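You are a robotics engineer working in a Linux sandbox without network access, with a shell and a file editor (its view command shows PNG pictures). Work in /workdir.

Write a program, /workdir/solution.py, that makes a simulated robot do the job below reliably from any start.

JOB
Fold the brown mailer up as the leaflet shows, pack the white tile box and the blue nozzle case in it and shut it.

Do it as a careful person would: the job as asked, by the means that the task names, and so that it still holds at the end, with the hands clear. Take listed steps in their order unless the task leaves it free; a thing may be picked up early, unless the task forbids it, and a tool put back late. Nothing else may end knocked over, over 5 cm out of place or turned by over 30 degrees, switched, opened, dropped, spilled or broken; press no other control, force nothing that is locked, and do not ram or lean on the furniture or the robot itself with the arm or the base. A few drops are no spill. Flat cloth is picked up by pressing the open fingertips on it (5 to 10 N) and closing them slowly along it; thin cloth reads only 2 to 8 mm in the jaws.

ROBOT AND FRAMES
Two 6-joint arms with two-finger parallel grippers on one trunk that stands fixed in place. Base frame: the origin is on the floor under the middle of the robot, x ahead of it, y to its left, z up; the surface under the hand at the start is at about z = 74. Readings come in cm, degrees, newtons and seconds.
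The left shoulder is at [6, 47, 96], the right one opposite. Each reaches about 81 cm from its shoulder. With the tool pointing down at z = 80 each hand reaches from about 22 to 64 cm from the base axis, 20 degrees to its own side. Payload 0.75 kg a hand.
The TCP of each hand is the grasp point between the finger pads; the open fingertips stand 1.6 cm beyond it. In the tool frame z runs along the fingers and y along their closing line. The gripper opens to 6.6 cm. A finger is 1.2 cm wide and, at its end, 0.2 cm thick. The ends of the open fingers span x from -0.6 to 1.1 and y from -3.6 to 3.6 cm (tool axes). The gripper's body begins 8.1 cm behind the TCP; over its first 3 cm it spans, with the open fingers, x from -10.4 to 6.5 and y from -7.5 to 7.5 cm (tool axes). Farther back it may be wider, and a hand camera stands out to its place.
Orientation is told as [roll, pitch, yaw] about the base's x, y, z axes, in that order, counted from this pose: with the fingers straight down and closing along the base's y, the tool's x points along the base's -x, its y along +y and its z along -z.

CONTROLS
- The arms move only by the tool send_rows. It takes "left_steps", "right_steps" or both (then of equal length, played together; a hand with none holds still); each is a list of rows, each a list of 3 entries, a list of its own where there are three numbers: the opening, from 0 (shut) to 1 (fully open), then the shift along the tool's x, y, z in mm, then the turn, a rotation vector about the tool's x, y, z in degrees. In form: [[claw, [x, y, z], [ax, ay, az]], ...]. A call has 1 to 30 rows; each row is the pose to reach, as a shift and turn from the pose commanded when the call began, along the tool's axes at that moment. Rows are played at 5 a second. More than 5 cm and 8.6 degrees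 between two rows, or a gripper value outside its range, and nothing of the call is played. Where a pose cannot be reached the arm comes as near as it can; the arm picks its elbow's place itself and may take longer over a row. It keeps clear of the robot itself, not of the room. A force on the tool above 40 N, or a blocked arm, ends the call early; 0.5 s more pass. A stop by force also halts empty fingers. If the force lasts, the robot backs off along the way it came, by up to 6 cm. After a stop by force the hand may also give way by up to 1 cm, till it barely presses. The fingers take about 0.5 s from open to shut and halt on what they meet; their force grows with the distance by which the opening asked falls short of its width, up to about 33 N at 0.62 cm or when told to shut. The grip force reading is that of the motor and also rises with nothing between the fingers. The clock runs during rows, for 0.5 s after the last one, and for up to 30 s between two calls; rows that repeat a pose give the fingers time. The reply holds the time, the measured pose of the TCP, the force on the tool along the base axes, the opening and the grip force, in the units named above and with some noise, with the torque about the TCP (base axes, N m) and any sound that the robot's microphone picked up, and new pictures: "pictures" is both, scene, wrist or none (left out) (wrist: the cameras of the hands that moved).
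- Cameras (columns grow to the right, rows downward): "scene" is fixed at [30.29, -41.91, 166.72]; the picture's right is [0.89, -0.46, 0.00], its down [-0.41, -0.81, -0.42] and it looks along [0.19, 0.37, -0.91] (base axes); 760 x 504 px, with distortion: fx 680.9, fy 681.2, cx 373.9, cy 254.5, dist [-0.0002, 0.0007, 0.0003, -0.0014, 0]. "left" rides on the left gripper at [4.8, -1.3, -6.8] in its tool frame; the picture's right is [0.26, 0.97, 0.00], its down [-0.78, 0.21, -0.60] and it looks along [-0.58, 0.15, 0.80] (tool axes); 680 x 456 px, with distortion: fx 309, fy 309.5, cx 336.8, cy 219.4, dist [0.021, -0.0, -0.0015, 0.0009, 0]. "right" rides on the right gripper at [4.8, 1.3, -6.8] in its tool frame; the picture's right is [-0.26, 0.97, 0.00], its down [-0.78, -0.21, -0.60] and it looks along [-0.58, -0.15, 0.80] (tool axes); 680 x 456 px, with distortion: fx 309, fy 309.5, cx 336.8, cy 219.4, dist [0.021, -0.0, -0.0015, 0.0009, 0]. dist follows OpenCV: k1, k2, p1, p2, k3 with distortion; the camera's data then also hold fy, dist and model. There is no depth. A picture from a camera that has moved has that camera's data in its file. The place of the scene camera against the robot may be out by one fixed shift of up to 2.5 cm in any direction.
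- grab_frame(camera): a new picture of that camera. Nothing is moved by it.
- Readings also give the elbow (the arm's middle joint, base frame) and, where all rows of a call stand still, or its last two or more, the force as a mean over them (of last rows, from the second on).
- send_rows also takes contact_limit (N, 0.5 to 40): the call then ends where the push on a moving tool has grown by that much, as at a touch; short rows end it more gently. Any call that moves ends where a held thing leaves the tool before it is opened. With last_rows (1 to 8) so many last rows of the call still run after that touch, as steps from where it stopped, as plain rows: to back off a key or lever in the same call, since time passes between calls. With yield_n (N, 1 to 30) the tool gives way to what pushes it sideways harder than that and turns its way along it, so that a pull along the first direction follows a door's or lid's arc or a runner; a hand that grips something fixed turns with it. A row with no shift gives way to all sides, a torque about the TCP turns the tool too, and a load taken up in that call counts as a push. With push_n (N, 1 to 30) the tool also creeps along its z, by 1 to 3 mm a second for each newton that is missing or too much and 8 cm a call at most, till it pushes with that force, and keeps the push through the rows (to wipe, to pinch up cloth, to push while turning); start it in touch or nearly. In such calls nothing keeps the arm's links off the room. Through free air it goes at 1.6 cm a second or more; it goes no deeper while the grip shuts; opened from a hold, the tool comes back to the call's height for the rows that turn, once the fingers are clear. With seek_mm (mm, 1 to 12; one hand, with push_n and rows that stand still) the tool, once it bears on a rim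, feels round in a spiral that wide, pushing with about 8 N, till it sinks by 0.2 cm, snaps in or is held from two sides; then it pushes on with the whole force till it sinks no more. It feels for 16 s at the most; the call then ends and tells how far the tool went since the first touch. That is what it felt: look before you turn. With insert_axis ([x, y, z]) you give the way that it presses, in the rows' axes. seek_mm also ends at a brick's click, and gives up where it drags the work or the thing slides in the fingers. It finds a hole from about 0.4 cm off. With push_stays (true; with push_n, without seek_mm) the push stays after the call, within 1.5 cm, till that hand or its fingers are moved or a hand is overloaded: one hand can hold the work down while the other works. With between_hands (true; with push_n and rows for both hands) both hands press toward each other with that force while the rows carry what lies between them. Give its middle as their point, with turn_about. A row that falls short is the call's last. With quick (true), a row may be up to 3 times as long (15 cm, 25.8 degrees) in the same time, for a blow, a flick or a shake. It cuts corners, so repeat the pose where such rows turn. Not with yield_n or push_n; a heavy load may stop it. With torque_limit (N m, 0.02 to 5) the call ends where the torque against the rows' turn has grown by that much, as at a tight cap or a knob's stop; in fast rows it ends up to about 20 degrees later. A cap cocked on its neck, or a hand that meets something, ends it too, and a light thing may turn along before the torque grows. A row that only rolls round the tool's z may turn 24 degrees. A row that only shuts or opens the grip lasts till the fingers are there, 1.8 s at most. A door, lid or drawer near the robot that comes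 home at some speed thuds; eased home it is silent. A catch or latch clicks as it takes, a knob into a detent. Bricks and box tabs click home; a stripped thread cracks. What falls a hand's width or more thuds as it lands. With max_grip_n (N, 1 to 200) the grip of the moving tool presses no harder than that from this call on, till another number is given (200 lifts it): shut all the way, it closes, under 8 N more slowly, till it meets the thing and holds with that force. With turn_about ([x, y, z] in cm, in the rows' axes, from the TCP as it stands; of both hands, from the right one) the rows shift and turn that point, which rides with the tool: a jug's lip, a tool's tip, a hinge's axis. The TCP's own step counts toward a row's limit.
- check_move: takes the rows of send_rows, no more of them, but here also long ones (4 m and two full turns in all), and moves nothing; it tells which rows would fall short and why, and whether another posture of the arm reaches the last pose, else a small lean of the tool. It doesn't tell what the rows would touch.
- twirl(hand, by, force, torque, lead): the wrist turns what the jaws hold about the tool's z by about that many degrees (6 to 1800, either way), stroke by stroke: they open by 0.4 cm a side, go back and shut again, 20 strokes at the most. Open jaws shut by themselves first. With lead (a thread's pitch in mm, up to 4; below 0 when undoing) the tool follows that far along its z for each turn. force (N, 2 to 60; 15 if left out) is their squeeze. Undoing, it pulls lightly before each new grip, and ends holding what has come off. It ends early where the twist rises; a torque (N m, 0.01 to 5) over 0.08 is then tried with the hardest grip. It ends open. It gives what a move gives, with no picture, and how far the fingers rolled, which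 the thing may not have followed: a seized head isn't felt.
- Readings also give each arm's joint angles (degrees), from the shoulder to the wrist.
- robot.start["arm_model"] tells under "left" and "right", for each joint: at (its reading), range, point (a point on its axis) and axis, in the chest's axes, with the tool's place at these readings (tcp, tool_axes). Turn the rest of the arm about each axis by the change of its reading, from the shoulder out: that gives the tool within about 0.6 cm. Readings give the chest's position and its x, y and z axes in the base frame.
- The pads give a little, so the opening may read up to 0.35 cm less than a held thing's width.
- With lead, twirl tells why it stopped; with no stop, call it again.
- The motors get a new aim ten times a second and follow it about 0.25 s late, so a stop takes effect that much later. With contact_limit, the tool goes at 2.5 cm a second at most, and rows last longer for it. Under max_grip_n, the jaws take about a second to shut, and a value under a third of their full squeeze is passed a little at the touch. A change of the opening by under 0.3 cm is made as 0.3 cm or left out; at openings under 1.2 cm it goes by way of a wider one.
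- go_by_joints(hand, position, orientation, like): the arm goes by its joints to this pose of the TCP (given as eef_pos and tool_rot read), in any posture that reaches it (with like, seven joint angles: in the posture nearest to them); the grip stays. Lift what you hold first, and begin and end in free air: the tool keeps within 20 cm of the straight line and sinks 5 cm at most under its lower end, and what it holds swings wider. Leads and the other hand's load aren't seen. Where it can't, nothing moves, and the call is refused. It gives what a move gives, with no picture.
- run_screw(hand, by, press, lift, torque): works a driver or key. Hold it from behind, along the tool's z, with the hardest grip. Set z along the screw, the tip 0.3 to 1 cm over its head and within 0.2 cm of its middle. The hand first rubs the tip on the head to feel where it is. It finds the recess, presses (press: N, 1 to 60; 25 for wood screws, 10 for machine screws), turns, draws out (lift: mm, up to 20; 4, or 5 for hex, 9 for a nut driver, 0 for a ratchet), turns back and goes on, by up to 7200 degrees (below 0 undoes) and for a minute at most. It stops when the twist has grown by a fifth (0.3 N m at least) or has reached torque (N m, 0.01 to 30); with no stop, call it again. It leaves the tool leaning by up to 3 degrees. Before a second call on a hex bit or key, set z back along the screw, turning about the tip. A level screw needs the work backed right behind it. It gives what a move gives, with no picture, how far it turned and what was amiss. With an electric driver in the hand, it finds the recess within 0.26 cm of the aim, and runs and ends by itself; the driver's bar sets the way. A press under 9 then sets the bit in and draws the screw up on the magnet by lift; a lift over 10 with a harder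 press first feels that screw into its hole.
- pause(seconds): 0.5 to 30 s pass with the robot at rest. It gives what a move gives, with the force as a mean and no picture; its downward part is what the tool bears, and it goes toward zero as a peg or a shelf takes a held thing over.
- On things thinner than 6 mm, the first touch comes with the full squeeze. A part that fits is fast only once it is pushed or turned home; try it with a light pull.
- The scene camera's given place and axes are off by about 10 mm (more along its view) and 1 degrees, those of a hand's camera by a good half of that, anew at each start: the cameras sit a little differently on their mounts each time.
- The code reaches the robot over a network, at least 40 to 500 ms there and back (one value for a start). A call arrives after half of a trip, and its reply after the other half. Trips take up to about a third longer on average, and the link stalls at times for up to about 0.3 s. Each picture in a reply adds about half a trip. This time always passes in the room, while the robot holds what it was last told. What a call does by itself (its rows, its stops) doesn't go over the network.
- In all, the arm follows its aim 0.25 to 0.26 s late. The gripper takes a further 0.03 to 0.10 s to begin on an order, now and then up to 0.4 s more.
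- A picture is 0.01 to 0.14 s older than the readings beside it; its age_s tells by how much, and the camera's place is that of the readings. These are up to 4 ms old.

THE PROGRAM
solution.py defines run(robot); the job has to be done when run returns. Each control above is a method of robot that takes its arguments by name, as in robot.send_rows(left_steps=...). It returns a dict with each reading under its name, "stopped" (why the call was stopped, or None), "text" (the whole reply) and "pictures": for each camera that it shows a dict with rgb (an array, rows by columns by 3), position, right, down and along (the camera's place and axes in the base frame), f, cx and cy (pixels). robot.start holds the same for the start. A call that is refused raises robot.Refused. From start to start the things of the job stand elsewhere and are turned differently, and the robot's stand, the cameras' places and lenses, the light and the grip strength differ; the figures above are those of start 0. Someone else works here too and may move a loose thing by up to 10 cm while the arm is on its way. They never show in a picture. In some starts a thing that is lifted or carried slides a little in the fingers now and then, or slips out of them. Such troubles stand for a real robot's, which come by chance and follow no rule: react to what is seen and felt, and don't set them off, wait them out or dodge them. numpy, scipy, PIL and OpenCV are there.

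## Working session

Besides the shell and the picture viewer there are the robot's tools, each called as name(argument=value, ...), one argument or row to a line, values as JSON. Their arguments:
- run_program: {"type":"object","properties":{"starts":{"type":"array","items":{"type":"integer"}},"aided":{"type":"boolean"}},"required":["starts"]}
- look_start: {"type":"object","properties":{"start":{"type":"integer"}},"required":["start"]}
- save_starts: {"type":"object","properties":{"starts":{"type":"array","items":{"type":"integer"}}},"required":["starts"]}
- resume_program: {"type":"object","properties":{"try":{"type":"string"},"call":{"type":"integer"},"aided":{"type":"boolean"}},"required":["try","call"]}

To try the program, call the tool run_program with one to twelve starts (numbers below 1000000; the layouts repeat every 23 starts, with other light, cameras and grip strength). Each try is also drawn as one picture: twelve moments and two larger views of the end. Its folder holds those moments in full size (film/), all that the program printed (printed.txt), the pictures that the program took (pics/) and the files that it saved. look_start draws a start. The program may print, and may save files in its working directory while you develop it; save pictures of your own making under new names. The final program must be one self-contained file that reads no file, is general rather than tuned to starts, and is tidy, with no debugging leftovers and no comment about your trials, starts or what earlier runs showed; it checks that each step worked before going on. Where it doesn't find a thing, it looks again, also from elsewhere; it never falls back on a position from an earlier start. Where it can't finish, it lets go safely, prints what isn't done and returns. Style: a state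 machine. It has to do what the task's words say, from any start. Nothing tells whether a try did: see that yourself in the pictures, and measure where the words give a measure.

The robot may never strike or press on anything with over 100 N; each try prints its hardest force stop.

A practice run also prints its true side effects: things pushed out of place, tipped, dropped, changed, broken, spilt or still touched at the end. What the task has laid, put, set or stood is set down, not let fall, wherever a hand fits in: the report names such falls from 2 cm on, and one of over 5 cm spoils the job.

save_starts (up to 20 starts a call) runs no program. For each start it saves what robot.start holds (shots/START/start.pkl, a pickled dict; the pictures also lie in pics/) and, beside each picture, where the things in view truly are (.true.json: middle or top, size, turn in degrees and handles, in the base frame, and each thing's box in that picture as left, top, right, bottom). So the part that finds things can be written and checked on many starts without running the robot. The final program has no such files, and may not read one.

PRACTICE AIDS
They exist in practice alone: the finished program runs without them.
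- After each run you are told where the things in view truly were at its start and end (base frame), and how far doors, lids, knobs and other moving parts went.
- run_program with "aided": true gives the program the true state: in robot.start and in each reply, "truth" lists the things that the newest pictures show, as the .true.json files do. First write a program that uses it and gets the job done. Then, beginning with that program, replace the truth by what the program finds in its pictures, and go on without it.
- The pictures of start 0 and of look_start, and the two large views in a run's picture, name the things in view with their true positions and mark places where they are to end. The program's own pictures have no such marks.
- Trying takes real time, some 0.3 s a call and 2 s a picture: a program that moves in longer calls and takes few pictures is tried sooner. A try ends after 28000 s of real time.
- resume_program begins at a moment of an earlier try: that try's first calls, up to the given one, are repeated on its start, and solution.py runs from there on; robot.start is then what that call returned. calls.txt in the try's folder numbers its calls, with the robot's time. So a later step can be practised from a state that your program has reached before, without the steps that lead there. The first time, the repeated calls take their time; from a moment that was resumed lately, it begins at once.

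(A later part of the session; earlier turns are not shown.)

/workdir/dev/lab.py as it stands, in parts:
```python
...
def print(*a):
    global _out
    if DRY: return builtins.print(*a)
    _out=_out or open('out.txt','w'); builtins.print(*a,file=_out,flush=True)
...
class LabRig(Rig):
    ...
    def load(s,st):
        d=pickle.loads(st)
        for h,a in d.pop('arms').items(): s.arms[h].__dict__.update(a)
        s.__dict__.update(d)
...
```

```bash
cd /workdir; cat src/f_job.py
```

```text
# --------------------------------------------------------------------- job

class State(Enum):
    """The steps of the job in their order; each says what it is to achieve."""
    SURVEY = "find the mailer and the things"
    CLEAR = "make room for the folding"
    CENTRE = "slide the blank between the hands"
    CALIBRATE = "measure the hands against the blank"
    FRONT = "fold the front wall up"
    BACK = "fold the back wall up"
    RIGHT_EARS = "fold the right ears in"
    LEFT_EARS = "fold the left ears in"
    LEFT_SIDE = "fold and lock the left side wall"
    SQUARE = "set the back wall upright"
    RIGHT_SIDE = "fold and lock the right side wall"
    PACK_TILES = "pack the tile box"
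    PACK_NOZZLES = "pack the nozzle case"
    RIGHT_WING = "bend the lid's right wing"
    LEFT_WING = "bend the lid's left wing"
    TUCK = "bend the tuck flap"
    SHUT = "shut the lid"
    DONE = "leave the hands clear"


ATTEMPTS = 4
# The pose of the mailer that suits both arms best, and the room that the hands need low over the table around it.
BEST_X = 35.3
HANDS_ROOM = ((-14, 8, 30), (8, 26, 20))
# Azimuth, elevation and roll of the hand for the calibration pictures.
FIRST_VIEWS = ((0, 80, -90), (30, 55, -90), (0, 55, -140), (0, 35, 180), (0, 70, 180), (0, 85, 0))
SECOND_VIEWS = ((0, 85, -40), (0, 50, -90), (45, 50, -90), (40, 50, -150), (0, 20, 180), (0, 55, 150), (0, 70, 180))
# Places on the blank where a fingertip can drag it.
DRAG_POINTS = [(x, y * s) for x, y in ((0, 5), (0, 11.5), (0, 18), (7.7, 5.5), (15, 4), (22, 2)) for s in (1, -1)]


class Job(Bench):
    """The state machine. A step raises Trouble where it has not worked, and is then tried anew."""

    def __init__(self, robot):
        super().__init__(robot)
        self.state = State.SURVEY
        self.failures = Counter()
        self.clearance = None

    def steps(self):
        """What each state does. A step may give the state to go to; else the next one follows."""
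        return {
            State.SURVEY: self.survey,
            State.CLEAR: self.make_room,
            State.CENTRE: self.centre,
            State.CALIBRATE: self.refine_calibration,
            State.FRONT: lambda: self.raise_front("right"),
            State.BACK: lambda: self.raise_back("left"),
            State.RIGHT_EARS: lambda: self.fold_ears("right"),
            State.LEFT_EARS: lambda: self.fold_ears("left"),
            State.LEFT_SIDE: lambda: self.fold_side("left"),
            State.SQUARE: lambda: self.square_back("left"),
            State.RIGHT_SIDE: lambda: self.fold_side("right"),
            State.PACK_TILES: lambda: self.pack(TILES, 2.5),
            State.PACK_NOZZLES: lambda: self.pack(NOZZLES, -2.9),
            State.RIGHT_WING: lambda: self.fold_wing("right"),
            State.LEFT_WING: lambda: self.fold_wing("left"),
            State.TUCK: lambda: self.fold_tuck("left"),
            State.SHUT: lambda: self.shut("left"),
        }

    def run(self):
        order, steps = list(State), self.steps()
        while self.state is not State.DONE:
            try:
                self.state = steps[self.state]() or order[order.index(self.state) + 1]
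            except (Trouble, self.robot.Refused) as trouble:
                print(f"Could not {self.state.value}: {trouble}.")
                self.failures[self.state] += 1
                self.let_go()
                if self.failures[self.state] >= ATTEMPTS:
                    break
        with suppress(Trouble, self.robot.Refused):
            self.stand_back(*LOOKOUTS[0])
        if self.state is State.DONE:
            print("The mailer is folded, packed and shut.")
        else:
            print("Not done: " + "; ".join(state.value for state in order[order.index(self.state):-1]) + ".")

    def let_go(self):
        """Free both hands, the holding one last, and see how the mailer has been left."""
        for hand in sorted(SIDE, key=lambda hand: hand == self.holder):
            with suppress(Trouble, self.robot.Refused):
                self.withdraw(hand)
        self.holder = None
        if self.workplace:
            doubts = self.mailer.doubt
            doubts.update({crease: max(doubt, 15) for crease, doubt in doubts.items() if doubt > .1})
            with suppress(Trouble, self.robot.Refused):
                self.inspect(*SIDE)

    # Getting ready

    def survey(self):
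        for lookout in LOOKOUTS:
            self.stand_back(*lookout)
            blank, scenes = Mailer(vec(36, 0, TABLE), 0), [self.cameras.view("scene")]
            if blank.search(scenes[0], 40, 180) > .4:
                break
        else:
            raise Trouble("the mailer is not to be seen")
        self.cameras.start_series(blank)
        self.cameras.sight(scenes[0])
        for hand, s in SIDE.items():
            middle = blank.origin + 4 * blank.axes[:, 0]
            target = vec(np.clip(middle[0], 38, 42), s * np.clip(s * middle[1] + 5, -10, 22), TABLE)
            for angles in FIRST_VIEWS:
                key = self.from_base(self.cameras.key(hand, aim(hand, *angles), target, 26))
                if self.posture(hand, key) is not None:
                    self.travel({hand: [key]})
                    self.cameras.sight(self.cameras.view(hand))
            scenes.append(self.cameras.view("scene"))
            self.stand_back(*LOOKOUTS[hand == "right"])
        self.adopt(self.cameras.calibrate())
        scenes.append(self.cameras.view("scene"))
        for view in scenes:
            view.position, view.axes = scenes[-1].position, scenes[-1].axes
            for thing in (TILES, NOZZLES):
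                found = [place for place in find_thing(thing, view, vec(42, 0, TABLE), 62, TABLE) if place.p[0] < 72]
                self.places[thing] = found[0] if found else self.places.get(thing)
        for thing in (TILES, NOZZLES):
            if not self.places[thing]:
                self.find(thing)
        self.clearance = TableMap(scenes, self.mailer, self.places.values())
        self.workplace = self.choose_workplace()

    def choose_workplace(self):
        """The pose near the best one in which the blank lies on bare table."""
        outline = POINTS[POINTS[:, 0] > -5][::5]

        def cost(blank):
            overhang = np.maximum(0, 2 - self.clearance(outline @ blank.axes.T + blank.origin)).mean()
            return 150 * overhang + 2 * (blank.origin[0] - BEST_X) + abs(blank.origin[1]) + abs(blank.yaw) / 2

        return min((Mailer(vec(BEST_X + x, y, TABLE), yaw) for x in (0, 1, 2) for y in range(-6, 7, 2)
                    for yaw in range(-9, 10, 3)), key=cost)

    def on_the_way(self, share):
        """The blank after this share of its way to the workplace."""
        goal = self.workplace
        return Mailer(self.origin + share * (goal.origin - self.origin),
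                      self.mailer.yaw + share * wrap(goal.yaw - self.mailer.yaw))

    def room_around(self, points):
        """How far points lie from where the blank will slide and the hands will work."""
        swept = np.vstack([POINTS[::3] @ blank.axes.T + blank.origin for blank in map(self.on_the_way, np.linspace(0, 1, 11))])
        x, y, _ = ((points - self.workplace.origin) @ self.workplace.axes).T
        return np.min([cKDTree(swept).query(points)[0]]
                      + [np.max([near - x, x - far, np.abs(y) - side], 0) for near, far, side in HANDS_ROOM], 0)

    def make_room(self):
        for thing, other in ((TILES, NOZZLES), (NOZZLES, TILES)):
            if not self.places[thing]:
                self.find(thing)
            if self.room_around(self.places[thing].p[None])[0] > 5:
                continue
            hand = self.pick(thing)
            key, start = self.key(hand), self.origin + self.axes @ self.key(hand).p
            yaw = heading(-self.axes @ key.R[:, 0])
            spots = grid(vec(42, SIDE[hand] * 30), 30, 2, TABLE).reshape(-1, 3)
            room = np.minimum(self.room_around(spots) - 6, self.clearance(spots) - 5.5)
            if self.places[other]:
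                room = np.minimum(room, np.linalg.norm(spots - self.places[other].p, axis=1) - 12)
            merit = 8 * np.minimum(room, 0) + np.minimum(room, 2) - np.linalg.norm(spots - start, axis=1) / 4
            place = next(Place(p, yaw) for p in spots[np.argsort(-merit)] if p[0] > 28 and self.reaches(hand, Place(p, yaw)))
            goal = self.from_base(thing_key(hand, place, GRASP_HEIGHT, 0))
            self.go({hand: [shifted(key, 2 * EZ), shifted(goal, 2 * EZ)]}, step=1.5)
            self.set_down(hand, thing, goal)
            self.stand_back(*LOOKOUTS[0])

    def plan_drag(self):
        """Where on the blank each hand presses, and what share of the way they can take it."""
        for share in (1, .6, .3):
            ends = [self.mailer, self.on_the_way(share)]
            usable = {hand: [point for point in DRAG_POINTS if all(
                (blank.origin + blank.axes @ vec(*point, 0))[0] > 27
                and self.posture(hand, self.drag_key(hand, blank, point, 3)) is not None for blank in ends)] for hand in SIDE}

            def merit(pair):
                left, right = vec(*pair[0], 0), vec(*pair[1], 0)
                apart = min((blank.axes @ (left - right))[1] for blank in ends)
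                return min(apart, 22) - .3 * norm((left + right) / 2 - 2 * EX) if apart > 12 else -np.inf

            pairs = [(left, right) for left in usable["left"] for right in usable["right"]]
            if pairs and max(map(merit, pairs)) > -np.inf:
                return dict(zip(SIDE, max(pairs, key=merit))), share
        raise Trouble("the hands cannot both reach the blank")

    def drag_key(self, hand, blank, point, height=0, force=ZERO):
        p = blank.origin + blank.axes @ vec(*point, CARD + height)
        return self.from_base(Key(p, aim(hand, 0, 68, 180), 0, force))

    def centre(self):
        for _ in range(6):
            self.look(shift=1)
            if self.strayed() < .9:
                return None
            if any(self.room_around(place.p[None])[0] < 3.5 for place in self.places.values() if place):
                self.failures[State.CLEAR] += 1
                if self.failures[State.CLEAR] < ATTEMPTS:
                    return State.CLEAR
            points, share = self.plan_drag()
            self.travel({hand: [self.drag_key(hand, self.mailer, points[hand], 5)] for hand in SIDE})
            if self.look() > 1:
                continue
            self.go({hand: [self.drag_key(hand, self.mailer, points[hand], *down) for down in ((1,), (0,), (0, -6 * EZ))]
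                     for hand in SIDE}, step=1.2)
            way, paths = [self.on_the_way(u) for u in np.linspace(0, share, 5)], {}
            for hand, point in points.items():
                paths[hand] = [self.drag_key(hand, b, point, 0, -6 * EZ + 2 * unit(
                    b.origin - a.origin + (b.axes - a.axes) @ vec(*point, 0))) for a, b in zip(way, way[1:])]
            self.go(paths, dwell=1)
            self.go({hand: [self.drag_key(hand, way[-1], points[hand], height) for height in (0, 5)] for hand in SIDE}, step=2)
            self.adopt(way[-1])
        raise Trouble("the blank does not stay where it is put")

    def refine_calibration(self):
        self.cameras.start_series(self.mailer)
        for angles in SECOND_VIEWS:
            self.travel({hand: [self.cameras.key(hand, aim(hand, *angles), vec(3, 11 * s, 0), 23)] for hand, s in SIDE.items()})
            for hand in SIDE:
                self.cameras.sight(self.cameras.view(hand))
        self.travel({hand: [self.vantage(hand)] for hand in SIDE})
        for camera in ("scene", *SIDE):
            self.cameras.sight(self.cameras.view(camera))
        self.adopt(self.cameras.calibrate())

    # Front and back wall

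    def raise_front(self, hand):
        """One hand holds the base down. The other lifts the wall's edge by friction, then gets under it."""
        other, s = OTHER[hand], SIDE[hand]
        pressing, prying = aim(other, 0, 65, 180), leaning(-10, aim(hand, 0, 70, 180))
        over_edge = Key(vec(-7.5, 8 * s, 4 + 6 * sin(self.mailer["front"])), prying, 1)
        self.travel({other: [Key(vec(.8, -.5 * s, 4), pressing, 0)], hand: [shifted(over_edge, EZ)]})
        if self.look() > 1:
            raise Trouble("the blank has been moved")
        if self.strayed() > 2.5 and self.mailer["front"] < 4:
            return State.CENTRE
        self.press_base(other, .8, -.5 * s, pressing)
        for _ in range(4):
            if self.mailer["front"] > 4:
                break
            self.pry(hand, prying, 0, 30)
            self.mailer.expect("front", 8, 6)
            self.look(hand)
        require(self.mailer["front"] > 4, "its edge stays on the table")
        self.pry(hand, prying, self.mailer["front"], 85)
        self.mailer.expect("front", 40, 25)
        self.go(self.braced(hand, [wall_key(hand, 86, .3, height=4.2), wall_key(hand, 88, .2)]), step=.4)
        self.pinch_wall(hand, 88)
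        self.lift(other, vec(0, -5 * s, 7))
        return None

    def pry(self, hand, R, start, end):
        """Swing the front wall up with one pad pressed against its edge."""
        hinge, length = vec(-4.64, 4.8 * SIDE[hand], 0), 6.06
        beyond = min(1.3, 1.3 * length * sin(start))

        def outward(angle):
            return vec(-cos(angle), 0, sin(angle))

        def force(angle):
            return -np.interp(angle, (15, 60), (7, 3.2)) * outward(angle) + min(2.5, (angle - start) / 4) * outward(angle + 90)

        def key(angle, gap=0, rise=0, push=ZERO, grip=1):
            at = finger_key(hinge + length * outward(angle) + beyond * R[:, 2] + vec(-gap, 0, rise), R, grip, -EX, push)
            return shifted(at, max(0, finger_key(rise * EZ, R, grip, -EX).p[2] - at.p[2]) * EZ)

        down, sunk = (-2 * EZ, -.15) if start < 10 else (ZERO, 0)
        angles = start + np.degrees(np.r_[np.arange(0, 1.1, .15), np.arange(1.3, 9, .3)] / length)
        angles = angles[angles <= max(end, start)]
        self.go({hand: [key(start, .8, 2.5), key(start, .6, .8)]}, step=2)
        self.go(self.braced(hand, [key(start, .55, rise) for rise in (.4, .1, sunk)]
                            + [key(start, gap, sunk, down) for gap in (.4, .2, 0)]
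                            + [key(start, 0, sunk, down + share * force(start)) for share in (.25, .5, .75, 1, 1)]
                            + [key(a, push=force(a), grip=np.interp(a, (50, 85), (1, .5))) for a in angles]))
        if end < 80:
            last = angles[-1]
            self.go(self.braced(hand, [key(last, push=force(last) / 2), key(last), key(last, .5), key(last, 1.2)]))

    def wing_state(self, hand):
        return self.mailer["back"], self.mailer["back"] + self.mailer["lid"], self.mailer[hand + " wing"]

    def take_wing(self, hand, back, slope, wing):
        """Pinch a wing that stands off the table, tilting it to this angle. Tells where on it the fingers are."""
        def key(grip, y=9):
< truncated lines 295-356 >
... finger under its far side."""
        self.go({self.holder: [self.held(), self.held(tilt=tilt)]}, turn=3)
        self.go({hand: [key]})
        self.go({self.holder: [self.held(), self.held(88, press=13)]}, turn=3)

    def follow(self, hand, path, marks):
        """Go along a path from mark to mark, pushing the harder the more the hand trails."""
        push = 0
        for mark in marks:
            key, ahead = path(mark), unit(path(mark + .5).p - path(mark - .5).p)
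            for _ in range(3):
                self.go(self.braced(hand, [key._replace(force=key.force + push * ahead)]), step=.6)
                behind = self.lag(hand) @ ahead
                push = np.clip(push + 1.2 * behind, -2, 4)
                if behind < .7:
                    break

    # Ears and side walls

    def fold_ears(self, hand):
        self.take_wall(OTHER[hand])
        for _ in range(3):
            if self.mailer[hand + " back ear"] < 35:
                self.fold_back_ear(hand)
            if self.mailer[hand + " front ear"] < 55:
                self.fold_front_ear(hand)
            self.inspect(hand)
            if self.mailer[hand + " back ear"] >= 35 and self.mailer[hand + " front ear"] >= 55:
                return
        raise Trouble("an ear still stands out")

    def fold_back_ear(self, hand):
        ear, R, rest = hand + " back ear", aim(hand, 0, 45, -90), self.mailer["back"]
        up = max(rest + 5, 80)

        def key(angle, back, along=3, gap=0, push=0):
            p, n = spot({"back": back, ear: angle}, ear, 7.9, (8 + along) * SIDE[hand], -.1 - gap)
            return pad_key(p - .45 * n, R, 0, push * n)

        first, last = key(-5, rest, gap=.7), key(70, rest, gap=1.5)
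        self.travel({hand: [shifted(first, -4 * R[:, 2])]})
        self.go({hand: [first]}, step=1.5)
        self.mailer.expect(ear, 55, 25)
        self.go({hand: [key(20, up, push=1), key(50, up, push=1.2), key(90, up, 2.7, push=1.2), key(130, up - 5, 3.2, push=1.2)]})
        self.go({hand: [key(95, rest, 2.8), last, shifted(last, -3 * R[:, 2])]}, step=1.5)
        self.mailer.expect("back", rest - 4, 6)

    def fold_front_ear(self, hand):
        ear, R = hand + " front ear", leaning(8, aim(hand, 0, 72, -90))

        def key(angle, gap=0, rise=0):
            p, n = spot({"front": 90, ear: angle}, ear, -8.4, 11 * SIDE[hand], -.1 - gap)
            return pad_key(p - .55 * n + rise * EZ, R)

        self.travel({hand: [key(-5, .8, 4.5)]})
        self.go({hand: [key(-5, .8)]}, step=2)
        self.mailer.expect(ear, 75, 28)
        self.go({hand: [key(angle) for angle in range(10, 171, 20)]})
        self.go({hand: [key(150), key(130), key(130, rise=4.5)]}, step=1.5)

    def fold_side(self, hand):
        """Raise the outer wall, roll the inner wall over the ears and work its tab into the slot."""
        other, s = OTHER[hand], SIDE[hand]
        creases = [f"{hand} {name}" for name in ("outer", "top", "inner")]
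        self.take_wall(other)
        outer, top, inner = (self.mailer[crease] for crease in creases)
        stages = [(25, 15, 0, 45, 0, 3.5), (55, 18, 0, 45, 0, 3), (90, 20, 5, 45, 0, 2.5), (90, 20, 5, 45, .85, 2.5),
                  (90, 50, 10, 50, .9, 2.5), (90, 85, 10, 58, .85, 2.8), (90, 90, 40, 68, .7, 3.5), (90, 80, 80, 75, .4, 3.6)]
        if outer < 15:
            under = [Key(vec(.45, s * y, z), aim(hand, 0, 45, -90), 0) for y, z in ((23, 7), (23, .7), (19.2, .7))]
            self.travel({hand: under[:1]})
            self.go({hand: under[1:2]}, step=2)
            self.slip_under(hand, under[2], 8)
        else:
            rolled = top + inner > 50
            present = (outer, top, inner, 45, .9 * rolled, 2.5)
            self.travel({hand: [shifted(flap_key(hand, *present, gap=1.5), vec(0, 3 * s, 3))]})
            self.go({hand: [flap_key(hand, *present, gap=1.5), flap_key(hand, *present)]}, step=1)
            stages = [(80, 60, inner, 50, .9, 2.5), (90, 85, inner, 58, .85, 2.8)] + stages[6:] if rolled else stages[1:]
        for crease, angle in zip(creases, (50, 45, 40)):
            self.mailer.expect(crease, angle, 20)
        for stage in stages:
            self.go({hand: [flap_key(hand, *stage)], other: [self.held(87 if stage[0] < 90 else 90, press=12)]}, step=.6)
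        clicked = self.latch(hand)
        for crease, angle in zip(creases, (90, 85, 95) if clicked else (54, 54, 44)):
            self.mailer.expect(crease, angle, 4 if clicked else 18)
        self.inspect(hand)
        require(self.mailer[creases[0]] > 80 and self.mailer[creases[1]] + self.mailer[creases[2]] > 150, "its tab has not caught")
        self.seat(hand)
        for crease in creases + [hand + " front ear", hand + " back ear"]:
            self.mailer.expect(crease, 90, .01)

    def latch(self, hand):
        """Squeeze the double wall and rock it, which works the inner wall down. Tells whether the tab clicked."""
        s, clicks = SIDE[hand], self.clicks

        def rock(*stages):
            for elevation, grip in stages:
                key = Key(vec(.45, s * (7.9 if elevation > 85 else 7.6), 2.9), aim(hand, 0, elevation, -90), grip)
                self.go({hand: [key]}, turn=3, dwell=1, max_grip_n=25)

        rock((88, 0))
        for _ in range(4):
            if self.clicks > clicks:
                break
            rock(*((88, .3), (78, .33), (78, 0)) if self.arms[hand].width < 1.15 else ((80, 0), (72, 0)), (84, 0), (93, 0))
        self.go({hand: [Key(vec(.45, s * 8, 2.9), aim(hand, 0, 90, -90), .45)]}, dwell=2)
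        self.lift(hand, 6.5 * EZ)
        return self.clicks > clicks

    def seat(self, hand):
        """Press on top of a side wall, so that its tab is right home."""
        top = pad_key(vec(0, 7.85 * SIDE[hand], 6.35), aim(hand, 0, 80, -90))
        self.travel({hand: [shifted(top, 4 * EZ)]})
        self.go({hand: [shifted(top, .9 * EZ)]}, step=2)
        self.settle(hand)
        self.go({hand: [top, top._replace(force=-12 * EZ)]}, dwell=1)
        self.lift(hand, 5 * EZ)

    def square_back(self, hand):
        """Push the back wall home against the finished side wall, by a wing of the lid."""
        self.take_wall(OTHER[hand])
        back, slope, wing = self.wing_state(hand)
        if back > 82:
            return
        wing += 5
        grip = self.take_wing(hand, back, slope, wing)
        self.go({self.holder: [self.held(press=15)]})
        self.mailer.expect("back", 80, 12)
        for angle, push in ((back + 6, 1), (70, 2), (76, 2.5), (82, 3), (88, 3.5), (92, 4), (92, 6), (92, 8), (92, 11)):
            if angle > back:
                key = wing_key(hand, angle, 20, wing, 0, vec(-push, 0, -.2 * push), **grip)
                self.go(self.braced(hand, [key]), step=.4, dwell=1)
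                if push > 4 and self.at(hand)[0] < key.p[0] + .3:
                    break
        rest = wing_key(hand, 88, 45, wing, 0, **grip)
        self.go(self.braced(hand, [wing_key(hand, 90, 20, wing, 0, **grip), rest, rest._replace(grip=.4)]))
        self.go({hand: [wing_key(hand, 88, 45, wing, .4, x=13.8, y=14)]}, step=2)
        self.mailer.expect("back", 84, 10)
        self.inspect(hand)
        require(self.mailer["back"] > 78, "it has sprung back")

    # Packing

    def lies_inside(self, thing):
        """Whether a thing lies on the base, clear of where the lid's flaps go."""
        place = self.places.get(thing)
        if not place:
            return False
        p, R = self.local(place.p, rot(place.yaw * EZ))
        x, y = np.abs(R[:2, :2]) @ (thing.length / 2, thing.width / 2)
        return -4.15 < p[0] - x and p[0] + x < 4.9 and abs(p[1]) + y < 6.9

    def pack(self, thing, y):
        if self.holder:
            self.leave_wall()
            self.travel({hand: [self.vantage(hand)] for hand in SIDE})
        if not self.places[thing]:
            self.find(thing)
        if self.lies_inside(thing):
            return
        hand = self.pick(thing)

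        def key(x, y, height):
            return self.from_base(thing_key(hand, Place(self.origin + self.axes @ vec(x, y, 0), self.mailer.yaw), height, 0))

        beside = 22 * SIDE[hand]
        self.go({hand: [shifted(self.key(hand), 2 * EZ), key(0, beside, 2.5)]}, step=1.5)
        self.check_grip(hand, thing)
        self.look(OTHER[hand])
        self.go({hand: [key(0, .8 * beside, 8.5), key(.4, y, 8.5)]}, step=2)
        self.look(OTHER[hand])
        self.set_down(hand, thing, key(.4, y, CARD + GRASP_HEIGHT))
        self.inspect(hand)
        require(self.lies_inside(thing), "it does not lie well in the mailer")

    # The lid

    def fold_wing(self, hand):
        self.take_wall(OTHER[hand])
        self.inspect(hand)
        if self.mailer[hand + " wing"] < 45:
            self.bend_wing(hand)
            self.inspect(hand)
            require(self.mailer[hand + " wing"] > 40, "it has sprung back")
        if self.mailer[hand + " wing"] < 82:
            self.flatten_wing(hand)
            self.inspect(hand)
            require(self.mailer[hand + " wing"] > 78, "it has sprung back")

    def bend_wing(self, hand):
        """Take a wing from the lid's edge and turn it past the right angle."""
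        s, (back, slope, wing) = SIDE[hand], self.wing_state(hand)

        def key(slope, wing, grip=0, gap=0):
            Q, t = wing_pose(hand, back, slope - back, wing)
            R = tool(-Q[:, 0] * cos(28) - s * Q[:, 1] * sin(28), s * Q[:, 1])
            return pad_key(Q @ vec(15.8, s * 9.9, CARD / 2) + t - gap * R[:, 2], R, grip)

        self.travel({hand: [shifted(key(slope, wing, .5, 4), vec(0, 3 * s, 3)), key(slope, wing, .5, 4)]})
        self.go({hand: [key(slope, wing, .5), key(slope, wing, .2)]}, step=1.5)
        self.pinch(hand, key(slope, wing), 33)
        self.mailer.expect(hand + " wing", 58, 15)
        self.go({hand: [key(np.interp(a, (wing, 100), (slope, 68)), a) for a in (30, 50, 70, 90, 105, 120) if a > wing]}, dwell=1)
        self.go({hand: [key(62, 90), key(54, 60), key(54, 60, .3)]})
        self.go({hand: [key(54, 60, .3, 4.5)]}, step=2)

    def flatten_wing(self, hand):
        """Squeeze a bent wing flat on the lid, so that it springs back no farther than square."""
        s = SIDE[hand]
        Q, t = fold(self.mailer.angles)["lid"]

        def key(y, front, rear):
            p = Q @ vec(15.9, s * y, (front + rear) / 2) + t
            return pad_key(p, tool(-s * Q[:, 1], -Q[:, 0]), (front - rear) / 6.6)

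        def swung(angle, rear):
            return key(7.2 + 3.6 * cos(angle), 3.6 * sin(angle) + .3, rear)

        self.travel({hand: [shifted(key(14, 3.4, -1.2), vec(0, 2 * s, 4)), key(14, 3.4, -1.2)]})
        self.go({hand: [key(9.5, 3.4, -1.2)]}, step=1.5, max_grip_n=20)
        self.mailer.expect(hand + " wing", 90, 12)
        self.go({hand: [swung(75, -1.1), swung(95, -1), swung(115, -.5), swung(135, -.1), swung(155, 0)]})
        self.go({hand: [key(3.6, CARD, CARD)]}, dwell=2)
        self.go({hand: [swung(150, -.5), swung(120, -.9), swung(90, -1), key(12, 3.9, -1)]}, step=1.2)
        self.go({hand: [shifted(key(16, 3.9, -1), 4 * EZ)]}, step=3)

    def place_backstop(self, hand, *cameras):
        self.travel({hand: [backstop_key(hand, 3, 9)]})
        self.look(*cameras)
        self.go({hand: [backstop_key(hand, 1.2)]}, step=2)
        self.go({hand: [backstop_key(hand)]}, dwell=1)

    def fold_tuck(self, hand):
        """Bring the lid half over by the tuck flap and crease the flap there, against the other hand."""
        other = OTHER[hand]
        lid, tuck = self.mailer["back"] + self.mailer["lid"] - 90, self.mailer["tuck"]
        if lid < -15:
            self.take_wall(other)
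        self.travel({hand: [tuck_key(hand, lid, tuck, .5, y=12)]})
        self.go({hand: [tuck_key(hand, lid, tuck, .5), tuck_key(hand, lid, tuck, .2)]}, step=1.5)
        self.pinch(hand, tuck_key(hand, lid, tuck), 25)
        self.mailer.expect("tuck", 45, 20)
        if self.holder:
            self.go({hand: [tuck_key(hand, -40, angle) for angle in (20, 40, 60, 85) if angle > tuck]}, dwell=1)
            self.leave_wall()
            self.travel({other: [self.vantage(other)]})
        self.mailer.expect("lid", 0, 20)
        stages = ((-20, 85, 2), (0, 85, 3), (15, 80, 3), (28, 75, 2.5), (36, 75, 2), (42, 85, 2))
        self.go({hand: [tuck_key(hand, a, b, 0, -press * EZ) for a, b, press in stages if a > min(lid, 40)]})
        self.mailer.expect("lid", 47, 5)
        self.mailer.expect("tuck", 75, 8)
        self.look(other)
        self.place_backstop(other)
        self.go({hand: [tuck_key(hand, 42, 102, 0, vec(2.3, 0, -1.5))], other: [backstop_key(other, push=1.8)]}, dwell=1)
        self.go({hand: [tuck_key(hand, 22, 55), tuck_key(hand, 18, 52, .25)], other: [backstop_key(other)]}, dwell=1)
        self.go({hand: [tuck_key(hand, 16, 52, .25, y=12)]}, step=1.5)
        self.mailer.expect("lid", 11, 10)
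        self.mailer.expect("tuck", 52, 10)
        self.inspect(hand)
        require(self.mailer["tuck"] > 35, "it has sprung back")

    def shut(self, hand):
        """Lead the tuck flap in behind the front wall with one finger, then press the lid home with the other."""
        other, s = OTHER[hand], SIDE[hand]
        if norm(self.key(other).p - backstop_key(other).p) > 3:
            self.place_backstop(other, hand)
        lid, tuck = self.mailer["back"] + self.mailer["lid"] - 90, self.mailer["tuck"]
        above = guide_key(hand, lid, tuck, 12, 1, 2.5)
        self.travel({hand: [shifted(above, vec(0, 9 * s, 2)), above]})
        self.go({hand: [guide_key(hand, lid, tuck, 12, 1, .6)]}, step=1.5)
        self.settle(hand)
        self.mailer.expect("lid", 55, 20)
        self.mailer.expect("tuck", 65, 20)
        for stage in ((22, 54, 12, 1), (31, 58, 12, 1), (38, 63, 12, 1), (43, 70, 12, 1), (46, 78, 13, 1), (48, 88, 15, 1),
                      (49, 98, 17, 1), (50, 108, 20, .9), (52, 113, 21, .8), (56, 113, 21, .8), (60, 111, 21, .8)):
            if sum(stage[:2]) > lid + tuck:
                force = guide_force(*stage[:2])
                self.go({hand: [guide_key(hand, *stage, force=force)], other: [backstop_key(other, push=.8 * force[0])]},
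                        step=.4, dwell=1)
        self.go({hand: [lid_key(hand, 61, 18, .8, 3.5)]}, step=.4, dwell=1)
        self.go({hand: [lid_key(hand, 62, 12, 1, 4)], other: [backstop_key(other)]}, step=.3, turn=3, dwell=1)
        self.go({other: [backstop_key(other, 2), backstop_key(other, 4, 6)]}, step=1.5)
        for angle, lean, press in ((66, 0, 4.5), (75, -8, 5), (84, -10, 6), (91, -10, 8), (92, -10, 12)):
            self.go({hand: [lid_key(hand, angle, lean, 1, press)]}, step=.4, turn=4, dwell=1)
        self.lift(hand, 8 * EZ)
        self.mailer.expect("lid", 85, 18)
        self.mailer.expect("tuck", 85, 20)
        self.inspect(*SIDE)
        require(self.mailer["back"] + self.mailer["lid"] > 175 and self.mailer["tuck"] > 75, "it has sprung open")


def run(robot):
    Job(robot).run()
```

```bash
cd /workdir; sed -n 290,360p src/f_job.py; cat dev/lab.py dev/dry.py dev/geo.py dev/last.sh dev/l2.sh dev/mont.py
```

```text
        return self.mailer["back"], self.mailer["back"] + self.mailer["lid"], self.mailer[hand + " wing"]

    def take_wing(self, hand, back, slope, wing):
        """Pinch a wing that stands off the table, tilting it to this angle. Tells where on it the fingers are."""
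        def key(grip, y=9):
            return wing_key(hand, *self.wing_state(hand), grip, y=y)._replace(R=wing_key(hand, back, slope, wing, 0).R)

        self.travel({hand: [shifted(key(.6, 15), 2 * EZ)]})
        self.go({hand: [key(.6, 13.5), key(.6), key(.2)]}, step=1.5)
        self.pinch(hand, wing_key(hand, back, slope, wing, 0))
        return self.grip_on_wing(hand, back, slope, wing)

    def grip_on_wing(self, hand, back, slope, wing):
        R, t = wing_pose(hand, back, slope - back, wing)
        x, y, _ = R.T @ (self.at(hand) - t)
        return {"x": x, "y": abs(y)}

    def raise_back(self, hand):
        """Draw the back wall well past upright by a wing of the lid, so that it stays up."""
        other, s = OTHER[hand], SIDE[hand]
        pressing, flat = leaning(-10, aim(other, 0, 68, 180)), self.mailer["back"] < 12
        if flat:
            under = [finger_key(vec(15, s * y, z), wing_key(hand, 0, 0, 42, 0).R, .5, -EZ)
                     for y, z in ((14.5, 5), (14, .7), (10.3, .7))]
            self.take_wall(other)
            self.travel({hand: under[:2]})
            self.slip_under(hand, under[2], 10)
            self.go({other: [self.held(100, press=6), self.held(130, press=6)]}, dwell=1)
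            self.go({other: [self.held(90, press=4), self.held(72), self.held(72, .35)]}, dwell=1)
            self.go({other: [self.held(72, .35, height=8), Key(vec(-3, 0, 8), pressing, 0)]}, step=2)
            self.holder = None
            self.mailer.expect("front", 68, 4)
            self.mailer.expect(hand + " wing", 8, 4)
            self.mailer.expect("back", 2, 2)
            self.mailer.expect("lid", 0, 2)
            self.look()
        else:
            self.travel({other: [Key(vec(-2, 0, 10), pressing, 0)]})
        self.press_base(other, -1.8, 1.5 * s, pressing)
        start = self.mailer["back"]
        if flat:
            self.go({hand: [wing_key(hand, 3, 3, 38, .4, x=13.8, y=8.2)]})
            self.pinch(hand, wing_key(hand, 3, 3, 38, 0, x=13.8, y=8.2), 33)
            grip = self.grip_on_wing(hand, 1, 3, 38)
        else:
            grip = self.take_wing(hand, *self.wing_state(hand)[:2], 34)

        def path(back):
            along, across = vec(cos(back), 0, sin(back)), vec(-sin(back), 0, cos(back))
            force = -np.interp(back, (6, 30), (0, 2.5)) * along + np.interp(back, (3, 15, 40, 65), (0, 2, 2.5, 3.8)) * across
            slope = np.interp(back, (0, 25, 45, 70, 135), (0, 24, 34, 36, 42))
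            return wing_key(hand, back, slope, np.interp(back, (6, 45, 122), (38, 30, 26)), 0, force, **grip)

        for crease, angle, doubt in (("back", 45, 20), ("lid", -30, 15), (hand + " wing", 17, 5)):
            self.mailer.expect(crease, angle, doubt)
        self.follow(hand, path, [angle for angle in (18, 35, 50, 65, 82, 99, 115, 130) if angle > start + 5])
        rest = wing_key(hand, 72, 30, 25, 0, **grip)
        self.go(self.braced(hand, [wing_key(hand, 100, 38, 25, 0, -2 * EZ, **grip), rest, rest._replace(grip=.4)]), step=1)
        self.go({hand: [wing_key(hand, 72, 30, 25, .4, x=13.8, y=14)]}, step=2)
        self.lift(other, 8 * EZ)
        self.mailer.expect("back", 64, 12)
        self.mailer.expect("lid", -44, 8)
        self.inspect(*SIDE)
        require(self.mailer["back"] > 45, "it has sprung back")

    def slip_under(self, hand, key, tilt):
        """The holding hand tips the mailer, so that the other can get a finger under its far side."""
        self.go({self.holder: [self.held(), self.held(tilt=tilt)]}, turn=3)
        self.go({hand: [key]})
        self.go({self.holder: [self.held(), self.held(88, press=13)]}, turn=3)

"""development harness round the program in src/"""
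import sys,os,glob,pickle,builtins,copy,types
import numpy as np
np.set_printoptions(precision=2,suppress=True,linewidth=170)
sys.path.insert(0,'/workdir/dev')
for _f in sorted(glob.glob('/workdir/src/*.py')): exec(compile(open(_f).read(),_f,'exec'),globals())
import geo
_out=None
def print(*a):
    global _out
    if DRY: return builtins.print(*a)
    _out=_out or open('out.txt','w'); builtins.print(*a,file=_out,flush=True)
DRY=False
SHORT={'front':'F','back':'B','lid':'L','tuck':'T'}
for _s in SIDE:
    for _n,_k in(('front ear','FE'),('back ear','BE'),('wing','W'),('outer','O'),('top','P'),('inner','I')): SHORT[f'{_s} {_n}']=_s[0]+_k
TRUE={'front wall':'front','back wall':'back','lid':'lid','tuck flap':'tuck'}
for _s in SIDE:
    for _n,_k in(('front ear','front ear'),('back ear','back ear'),('lid wing','wing'),('outer wall','outer'),('wall top','top'),('inner wall','inner')): TRUE[f'{_s} {_n}']=f'{_s} {_k}'
class Fake:
    def __init__(s,start): s.start=start
class LabRig(Rig):
    def __init__(s,robot):
        s.n=0; s.clicks=0; s.log=[]; s.A={}; s.last=robot.start; s.worst={}; super().__init__(robot)
    def state(s): return pickle.dumps({k:({h:a.__dict__ for h,a in v.items()} if k=='arms' else v) for k,v in s.__dict__.items() if k not in('robot','log','last')})
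    def load(s,st):
        d=pickle.loads(st)
        for h,a in d.pop('arms').items(): s.arms[h].__dict__.update(a)
        s.__dict__.update(d)
    def call(s,control,**k):
        if DRY:
            for a in s.arms.values(): a.measured=a.goal.copy(); a.width=a.grip*6.6
            s.n+=1; s.t=getattr(s,'t',0)+.8+.2*len(k.get('left_steps') or k.get('right_steps') or []); return {'stopped':None,'text':''}
        r=super().call(control,**k); s.n+=1; s.last={**s.last,**r}
        ex=[l for l in r.get('text','').split('\n') if l and not l.startswith(('time','left_','right_','chest','left joints','right joints','stops so far'))]
        s.clicks+='click' in r.get('text','')
        if ex and control!='grab_frame': print('  !!',s.n,ex)
        for t in r.get('truth',[]):
            n=t['name'].replace('brown mailer ','')
            if 'now' in t: s.A[TRUE.get(n,n)]=t['now']
        s.log.append({'n':s.n,'r':r,'S':s.state()}); return r
    def play(s,plan,**k):
        if DRY and (sys._getframe(1).f_code.co_name=='travel'):
            a={SHORT[k]:v for k,v in s.A.items()}; worst={}; ap=99
            for i in range(len(next(iter(plan.values())))):
                K={h:(*s.local(*s.arms[h].tip(plan[h][i][0])),plan[h][i][1]) if h in plan else s.key(h)[:3] for h in SIDE}; ap=min(ap,geo.apart(K['left'],K['right']))
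                for h in plan:
                    for n,v in geo.clear(*K[h],h,a,1.0).items(): worst[h[0]+':'+n]=min(v,worst.get(h[0]+':'+n,9))
            if worst or ap<2.5: print('   PATH in',sys._getframe(2).f_code.co_name,'apart',ap,geo.fmt(worst))
        return super().play(plan,**k)
    def save(s):
        if not DRY: pickle.dump(s.log,open('log.pkl','wb'))
    def truth(s): return {t['name']:t for t in s.last.get('truth',[])}
    def true_frame(s):
        t=s.truth().get('brown mailer')
        if t and not DRY: s.origin=vec(*t['centre'][:2],74); s.axes=rot([0,0,t['yaw']+90])
    def pic(s,*cams):
        for c in cams: DRY or s.call('grab_frame',camera=c)
    def show(s,tag='',*hands,A=None):
        if DRY:
            if A: s.A.update(A)
            a={SHORT[k]:v for k,v in s.A.items()}; K={h:s.key(h) for h in SIDE}; o=f'{tag} t={s.t:.0f} apart={geo.apart(K["left"][:3],K["right"][:3])}'
            for h in hands: o+=f' | {h[0]} {K[h].p.round(1)} q{s.arms[h].goal.round(0).astype(int)} '+geo.fmt(geo.clear(*K[h][:3],h,a,.6))
            return print(o)
        o=f"#{s.n} {tag} t={s.last.get('time')}"; m=s.truth().get('brown mailer')
        for h in hands: o+=f" |{h[0]}{s.at(h).round(1)} d{-s.lag(h).round(1)} F{(s.axes.T@s.last[h+'_contact_force']).round(0).astype(int)} w{s.last[h+'_gripper_width']}"
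        if m: o+=f" |box{m['centre'][:2]} {m['yaw']+90:.0f}"+(f" t{m['tilt']}" if m['tilt'] else '')
        seen={TRUE.get(n.replace('brown mailer ','')) for n in s.truth()}
        print(o,' '.join(f"{SHORT.get(k,k)}={v:.0f}{'' if k in seen else '?'}" for k,v in s.A.items() if abs(v)>1.5))
def resume(robot,run,call):
    log={l.get('n',i):l for i,l in enumerate(pickle.load(open(f'/workdir/runs/{run}/log.pkl','rb')))}
    if DRY: robot=Fake(pickle.load(open(f'/workdir/shots/{run.split("start")[1]}/start.pkl','rb')))
    g=LabRig(robot)
    if 'S' in log[call]: g.load(log[call]['S'])
    else:
        import bot
        for h,H in pickle.loads(log[call]['H']).items(): g.arms[h].__dict__.update(errors=H.x,goal=H.q,command=H.cmd,lagging=H.dir,sag=H.bias,force=H.F,grip=H.g,measured=H.qm)
    g.n=call; g.last={**g.last,**log[call]['r']}
    if DRY:
        t=g.truth().get('brown mailer'); g.t=0
        if t: g.origin=vec(*t['centre'][:2],74); g.axes=rot([0,0,t['yaw']+90])
    return g
import sys; sys.path.insert(0,'/workdir/dev'); sys.path.insert(0,'/workdir')
import os; os.chdir('/tmp')
import lab; lab.DRY=True
import solution; solution.run(None)
import numpy as np, cv2, pickle
from kin import *
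np.set_printoptions(precision=2,suppress=True,linewidth=170)
def cs(a): return np.cos(np.radians(a)),np.sin(np.radians(a))
def arc(cx,cy,r,a0,a1,n): return [(cx+r*np.cos(a),cy+r*np.sin(a)) for a in np.radians(np.linspace(a0,a1,n))]
def rect(x0,x1,y0,y1): return [(x0,y0),(x1,y0),(x1,y1),(x0,y1)]
def sym(h): return h+[(x,-y) for x,y in h[::-1]]
PAN={'base':(None,None,None,rect(-4.64,4.64,-8.33,8.33)),
 'F':('base',(-4.64,0),(-1,0),sym(arc(-10.7,0,1.1,15,90,4)+[(-10.7,8),(-4.64,8)])),
 'B':('base',(4.64,0),(1,0),rect(4.64,10.75,-8,8)),
 'L':('B',(10.75,0),(1,0),rect(10.75,19.7,-7.2,7.2)),
 'T':('L',(19.7,0),(1,0),sym([(19.7,6.7)]+arc(22.9,4.4,2.3,90,0,5)))}
for n,s in(('l',1),('r',-1)):
    m=lambda P,sx=1:[(sx*x,s*y) for x,y in P]
    ear=[(4.95,8),(10.55,8),(10.45,9.7),(8.9,12.2),(5.3,12.2),(4.95,11.9)]
    PAN[n+'FE']=('F',(0,8*s),(0,s),m(ear,-1)); PAN[n+'BE']=('B',(0,8*s),(0,s),m(ear))
    PAN[n+'W']=('L',(0,7.2*s),(0,s),m([(10.95,7.2),(11.6,9.2),(13,11),(14.9,12.3),(17.2,12.3),(19.1,7.2)]))
    PAN[n+'O']=('base',(0,8.33*s),(0,s),m(rect(-4.78,4.78,8.33,14.43)))
    PAN[n+'P']=(n+'O',(0,14.43*s),(0,s),m(rect(-4.38,4.38,14.43,15.1)))
    PAN[n+'I']=(n+'P',(0,15.1*s),(0,s),m([(-4.35,15.1),(4.35,15.1),(4.05,21.05),(-4.05,21.05)]))
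def frames(A):
    T={}
    for n,(par,pt,d,_) in PAN.items():
        if par is None: T[n]=(np.eye(3),np.zeros(3)); continue
        R,t=T[par]; Q=rod(np.array([d[1],-d[0],0.]),np.radians(A.get(n,0))); p=np.array([*pt,.14]); T[n]=(R@Q,t+R@(p-Q@p))
    return T
def on(A,n,x,y,z=.14): R,t=frames(A)[n]; return R@[x,y,z]+t
DT={}
for n,v in PAN.items():
    im=np.full((700,700),255,np.uint8); cv2.fillPoly(im,[np.round((np.array(v[3])+35)*10).astype(np.int32)],0); DT[n]=cv2.distanceTransform(im,cv2.DIST_L2,5)/10
def blk(x0,x1,y0,y1,b0,b1,d=.6):
    g=[np.linspace(a,b,max(2,int(abs(b-a)/d)+1)) for a,b in((x0,x1),(y0,y1),(-b0,-b1))]; P=np.stack(np.meshgrid(*g,indexing='ij'),-1)
    k=np.ones(P.shape[:3],bool); k[1:-1,1:-1,1:-1]=0; return P[k]
def fing():
    o=[]
    for b in np.arange(0,9.7,.35):
        u=min(b/7,1); o.append(blk(-.1-2.7*u,1+1.3*u,0,.25+2.45*u,b,b+.01,.4))
    return np.vstack(o)
FG=fing()
def parts(g,hand):
    w=3.3*g; cy=-1.3 if hand=='left' else 1.3; f=FG+[0,w,0]; near=FG[:,2]>-1.3
    P={'tip+':f[near],'tip-':f[near]*[1,-1,1],'f+':f[~near],'f-':f[~near]*[1,-1,1],'rail':blk(-3.3,3.3,-7.6,7.6,9.7,12.3),'cam':blk(3.5,6.3,cy-1.4,cy+1.4,7.8,10.5),
       'mount':blk(-10.6,-4,-2.2,2.2,11,15.5),'body':blk(-3.3,3.3,-3.5,3.5,12.3,24,1.)}
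    return P
def cloud(p,R,g,hand): return {k:v@R.T+p for k,v in parts(g,hand).items()}
def clear(p,R,g,hand,A,lim=1.0):
    T=frames(A); out={}
    for k,P in cloud(p,R,g,hand).items():
        if P[:,2].min()<lim and k[:3]!='tip': out[k+'/table']=round(P[:,2].min(),1)
        for n,(Q,t) in T.items():
            if n=='base' or (abs(Q[2,2]-1)<1e-6 and abs(t[2])<1e-6): continue
            U=(P-t)@Q; ij=np.clip(np.round((U[:,:2]+35)*10).astype(int),0,699); d=DT[n][ij[:,1],ij[:,0]]; dz=U[:,2]-.14
            D=np.hypot(d,np.maximum(np.abs(dz)-.14,0)); m=D.min()
            if m<lim:
                z=dz[d==0]
                if len(z) and z.min()<.14 and z.max()>-.14: m=-min(z.max()+.14,.14-z.min())
                out[k+'/'+n]=round(m,1)
    return out
def apart(a,b):
    from scipy.spatial import cKDTree
    P=np.vstack(list(cloud(*a,'left').values())); Q=np.vstack(list(cloud(*b,'right').values())); return round(cKDTree(P).query(Q)[0].min(),1)
def tool(z,x):
    z=unit(z); x=np.array(x,float); x=unit(x-z*(x@z)); return np.stack([x,np.cross(z,x),z],1)
_s=pickle.load(open('/workdir/shots/11/start.pkl','rb')); CH={h:Chain(_s['arm_model'][h]) for h in('left','right')}
def joints(h,p,R,q0=None,c=(32,0,74)):
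    P=np.array(c)+p-1.6*R[:,2]
    if q0 is not None: return CH[h].ik(P,R,q0)
    best=None
    for j4 in(0,70,-70):
        for j7 in(0,110,-110):
            r=CH[h].ik(P,R,[45,30,100,j4,50,j7]); k=r[1]+r[2]+(r[0][4]<0)*.5
            if best is None or k<best[0]-1e-2: best=(k,r)
    return best[1]
def aim(az,el,roll,sy):
    """az: 0 = straight from own side, + = from the lid's side; roll 0 = camera below; + turns the camera toward +X"""
    ca,sa=cs(az); ce,se=cs(el); b=np.array([sa*ce,sy*ca*ce,se]); x0=np.array([sa*se,sy*ca*se,-ce]); t=np.array([ca,-sy*sa,0]); c,s=cs(roll)
    return tool(-b,c*x0+s*t)
def fmt(d): return ' '.join(f'{k}={v}' for k,v in d.items())
def fingerpose(p,R,g,side):
    y=R[:,1]*np.sign(R[:,1]@side); return np.array(p,float)-y*3.3*g-R[:,0]*.45
#!/bin/bash
date +%T; n=$(ls /workdir/runs | tail -1 | cut -c1-3)
for d in /workdir/runs/${n}_*; do echo $d; cut -c1-${1:-220} $d/out.txt; grep -A14 Traceback $d/printed.txt; done; true
/workdir/dev/last.sh 400 | sed -E 's/ [lr](O|I|FE|BE|P)=[0-9-]+\??//g' | cut -c1-${1:-190}
import sys,glob,cv2,numpy as np,os
a=sys.argv[1:]; d=sorted(glob.glob('/workdir/runs/*/'))[-1]
if a and os.path.isdir('/workdir/runs/'+a[0]): d='/workdir/runs/'+a.pop(0)+'/'
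pat=a[0] if a else '*'; lo=int(a[1]) if len(a)>1 else 1; hi=int(a[2]) if len(a)>2 else 9999; W=int(a[3]) if len(a)>3 else 3
f=[x for x in sorted(glob.glob(d+f'pics/*{pat}.png')) if lo<=int(os.path.basename(x)[:3])<=hi]; w=1500//W; h=w*2//3; ims=[]
for x in f:
    im=cv2.imread(x)
    if 'scene' not in x: im=cv2.rotate(im,cv2.ROTATE_180)
    elif os.environ.get('CROP'): x0,y0,cw=map(int,os.environ['CROP'].split(',')); im=im[y0:y0+cw*2//3,x0:x0+cw]
    im=cv2.resize(im,(w,h),interpolation=cv2.INTER_AREA if im.shape[1]>w else cv2.INTER_CUBIC); cv2.putText(im,os.path.basename(x)[:-4],(4,16),0,.5,(0,0,255),1); ims.append(im)
while len(ims)%W: ims.append(ims[0]*0)
cv2.imwrite('/tmp/a.png',np.vstack([np.hstack(ims[i:i+W]) for i in range(0,len(ims),W)]))
```

```bash
cd /workdir; ls shots/3 shots/3/pics; python3 -c "
import json
d=json.load(open('shots/3/pics/000_scene.true.json'))
print(type(d))
for t in (d if isinstance(d,list) else d['things']): print({k:v for k,v in t.items() if k!='box'})
" | cut -c1-260; ls runs/049_start11 runs/049_start11/pics | head -30; tail -5 runs/049_start11/calls.txt; cat runs/049_start11/printed.txt | tail -5; cat solution.py | head -20
```

```text
shots/3:
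pics
start.pkl

shots/3/pics:
000_left.json
000_left.png
000_left.true.json
000_right.json
000_right.png
000_right.true.json
000_scene.json
000_scene.png
000_scene.true.json
<class 'dict'>
{'name': 'brown mailer', 'centre': [27.4, -4.7, 74.1], 'size': [16.6, 9.3, 0.3], 'yaw': -101.0, 'tilt': 0, 'foot_top_z': [74.0, 74.3]}
{'name': 'white tile box', 'centre': [35.5, 32.3, 74.8], 'size': [7.0, 4.5, 1.7], 'yaw': -103.0, 'tilt': 0, 'foot_top_z': [74.0, 75.7]}
{'name': 'brown mailer inside', 'top': [27.8, -4.8, 74.3], 'size': [12.2, 6.6], 'yaw': -101.0}
{'name': 'blue nozzle case', 'centre': [32.9, -29.4, 74.9], 'size': [6.0, 4.0, 1.8], 'yaw': -93.0, 'tilt': 0, 'foot_top_z': [74.0, 75.8]}
{'name': 'brown mailer left inner wall', 'centre': [30.8, 13.0, 74.1], 'handles': [[31.3, 15.2, 74.1]], 'moves': 'turns', 'axis': [0.98, -0.19, 0.0], 'pivot': [30.3, 10.1, 74.1], 'now': -0.0, 'shut_open': [90.0, 0.0]}
{'name': 'brown mailer left wall top', 'centre': [30.2, 9.8, 74.1], 'moves': 'turns', 'axis': [0.98, -0.19, 0.0], 'pivot': [30.1, 9.4, 74.1], 'now': -0.0, 'shut_open': [90.0, 0.0]}
{'name': 'brown mailer left back ear', 'centre': [36.7, 3.6, 74.1], 'handles': [[36.6, 5.1, 74.1]], 'moves': 'turns', 'axis': [0.98, -0.19, 0.0], 'pivot': [36.5, 1.6, 74.1], 'now': 0.0, 'shut_open': [90.0, 0.0]}
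{'name': 'brown mailer left outer wall', 'centre': [29.6, 6.5, 74.1], 'moves': 'turns', 'axis': [0.98, -0.19, 0.0], 'pivot': [29.0, 3.5, 74.1], 'now': -0.0, 'shut_open': [90.0, 0.0]}
{'name': 'brown mailer left lid wing', 'centre': [44.1, 1.6, 74.1], 'handles': [[45.3, 3.6, 74.1]], 'moves': 'turns', 'axis': [0.98, -0.19, 0.0], 'pivot': [43.6, -0.6, 74.1], 'now': 0.0, 'shut_open': [90.0, 0.0]}
{'name': 'brown mailer left front ear', 'centre': [21.9, 6.6, 74.1], 'handles': [[22.5, 7.9, 74.1]], 'moves': 'turns', 'axis': [0.98, -0.19, 0.0], 'pivot': [21.3, 4.6, 74.1], 'now': -0.0, 'shut_open': [90.0, 0.0]}
{'name': 'brown mailer right back ear', 'centre': [32.8, -16.0, 74.1], 'handles': [[32.2, -17.3, 74.1]], 'moves': 'turns', 'axis': [-0.98, 0.19, 0.0], 'pivot': [33.5, -14.1, 74.1], 'now': 0.0, 'shut_open': [90.0, 0.0]}
{'name': 'brown mailer back wall', 'centre': [34.9, -6.2, 74.1], 'moves': 'turns', 'axis': [-0.19, -0.98, 0.0], 'pivot': [31.9, -5.6, 74.1], 'now': -0.0, 'shut_open': [90.0, 0.0]}
{'name': 'brown mailer right outer wall', 'centre': [25.2, -15.9, 74.1], 'moves': 'turns', 'axis': [-0.98, 0.19, 0.0], 'pivot': [25.8, -12.9, 74.1], 'now': -0.0, 'shut_open': [90.0, 0.0]}
{'name': 'brown mailer right lid wing', 'centre': [40.5, -16.9, 74.1], 'handles': [[40.9, -19.2, 74.1]], 'moves': 'turns', 'axis': [-0.98, 0.19, 0.0], 'pivot': [40.8, -14.7, 74.1], 'now': 0.0, 'shut_open': [90.0, 0.0]}
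{'name': 'brown mailer lid', 'centre': [42.3, -7.7, 74.1], 'moves': 'turns', 'axis': [-0.19, -0.98, 0.0], 'pivot': [37.9, -6.8, 74.1], 'now': -0.0, 'shut_open': [90.0, 0.0]}
{'name': 'brown mailer right wall top', 'centre': [24.5, -19.2, 74.1], 'moves': 'turns', 'axis': [-0.98, 0.19, 0.0], 'pivot': [24.6, -18.9, 74.1], 'now': -0.0, 'shut_open': [90.0, 0.0]}
runs/049_start11:
calls.txt
film
film.png
log.pkl
out.txt
pics
printed.txt
solution.py

runs/049_start11/pics:
308_scene.json
308_scene.png
310_scene.json
310_scene.png
248 550.3 s send_rows
249 553.9 s send_rows
250 554.3 s grab_frame
251 565.4 s pause
252 565.8 s grab_frame
import sys; sys.path.insert(0,'/workdir/dev')
from steps import *
def run(robot):
    g=resume(robot,'044_start11',217); g.true_frame()
    try: body(g)
    except Trouble as e: print('TROUBLE',e); g.pic('scene')
    finally: g.save()
def body(g):
    shut6(g,'left')
```

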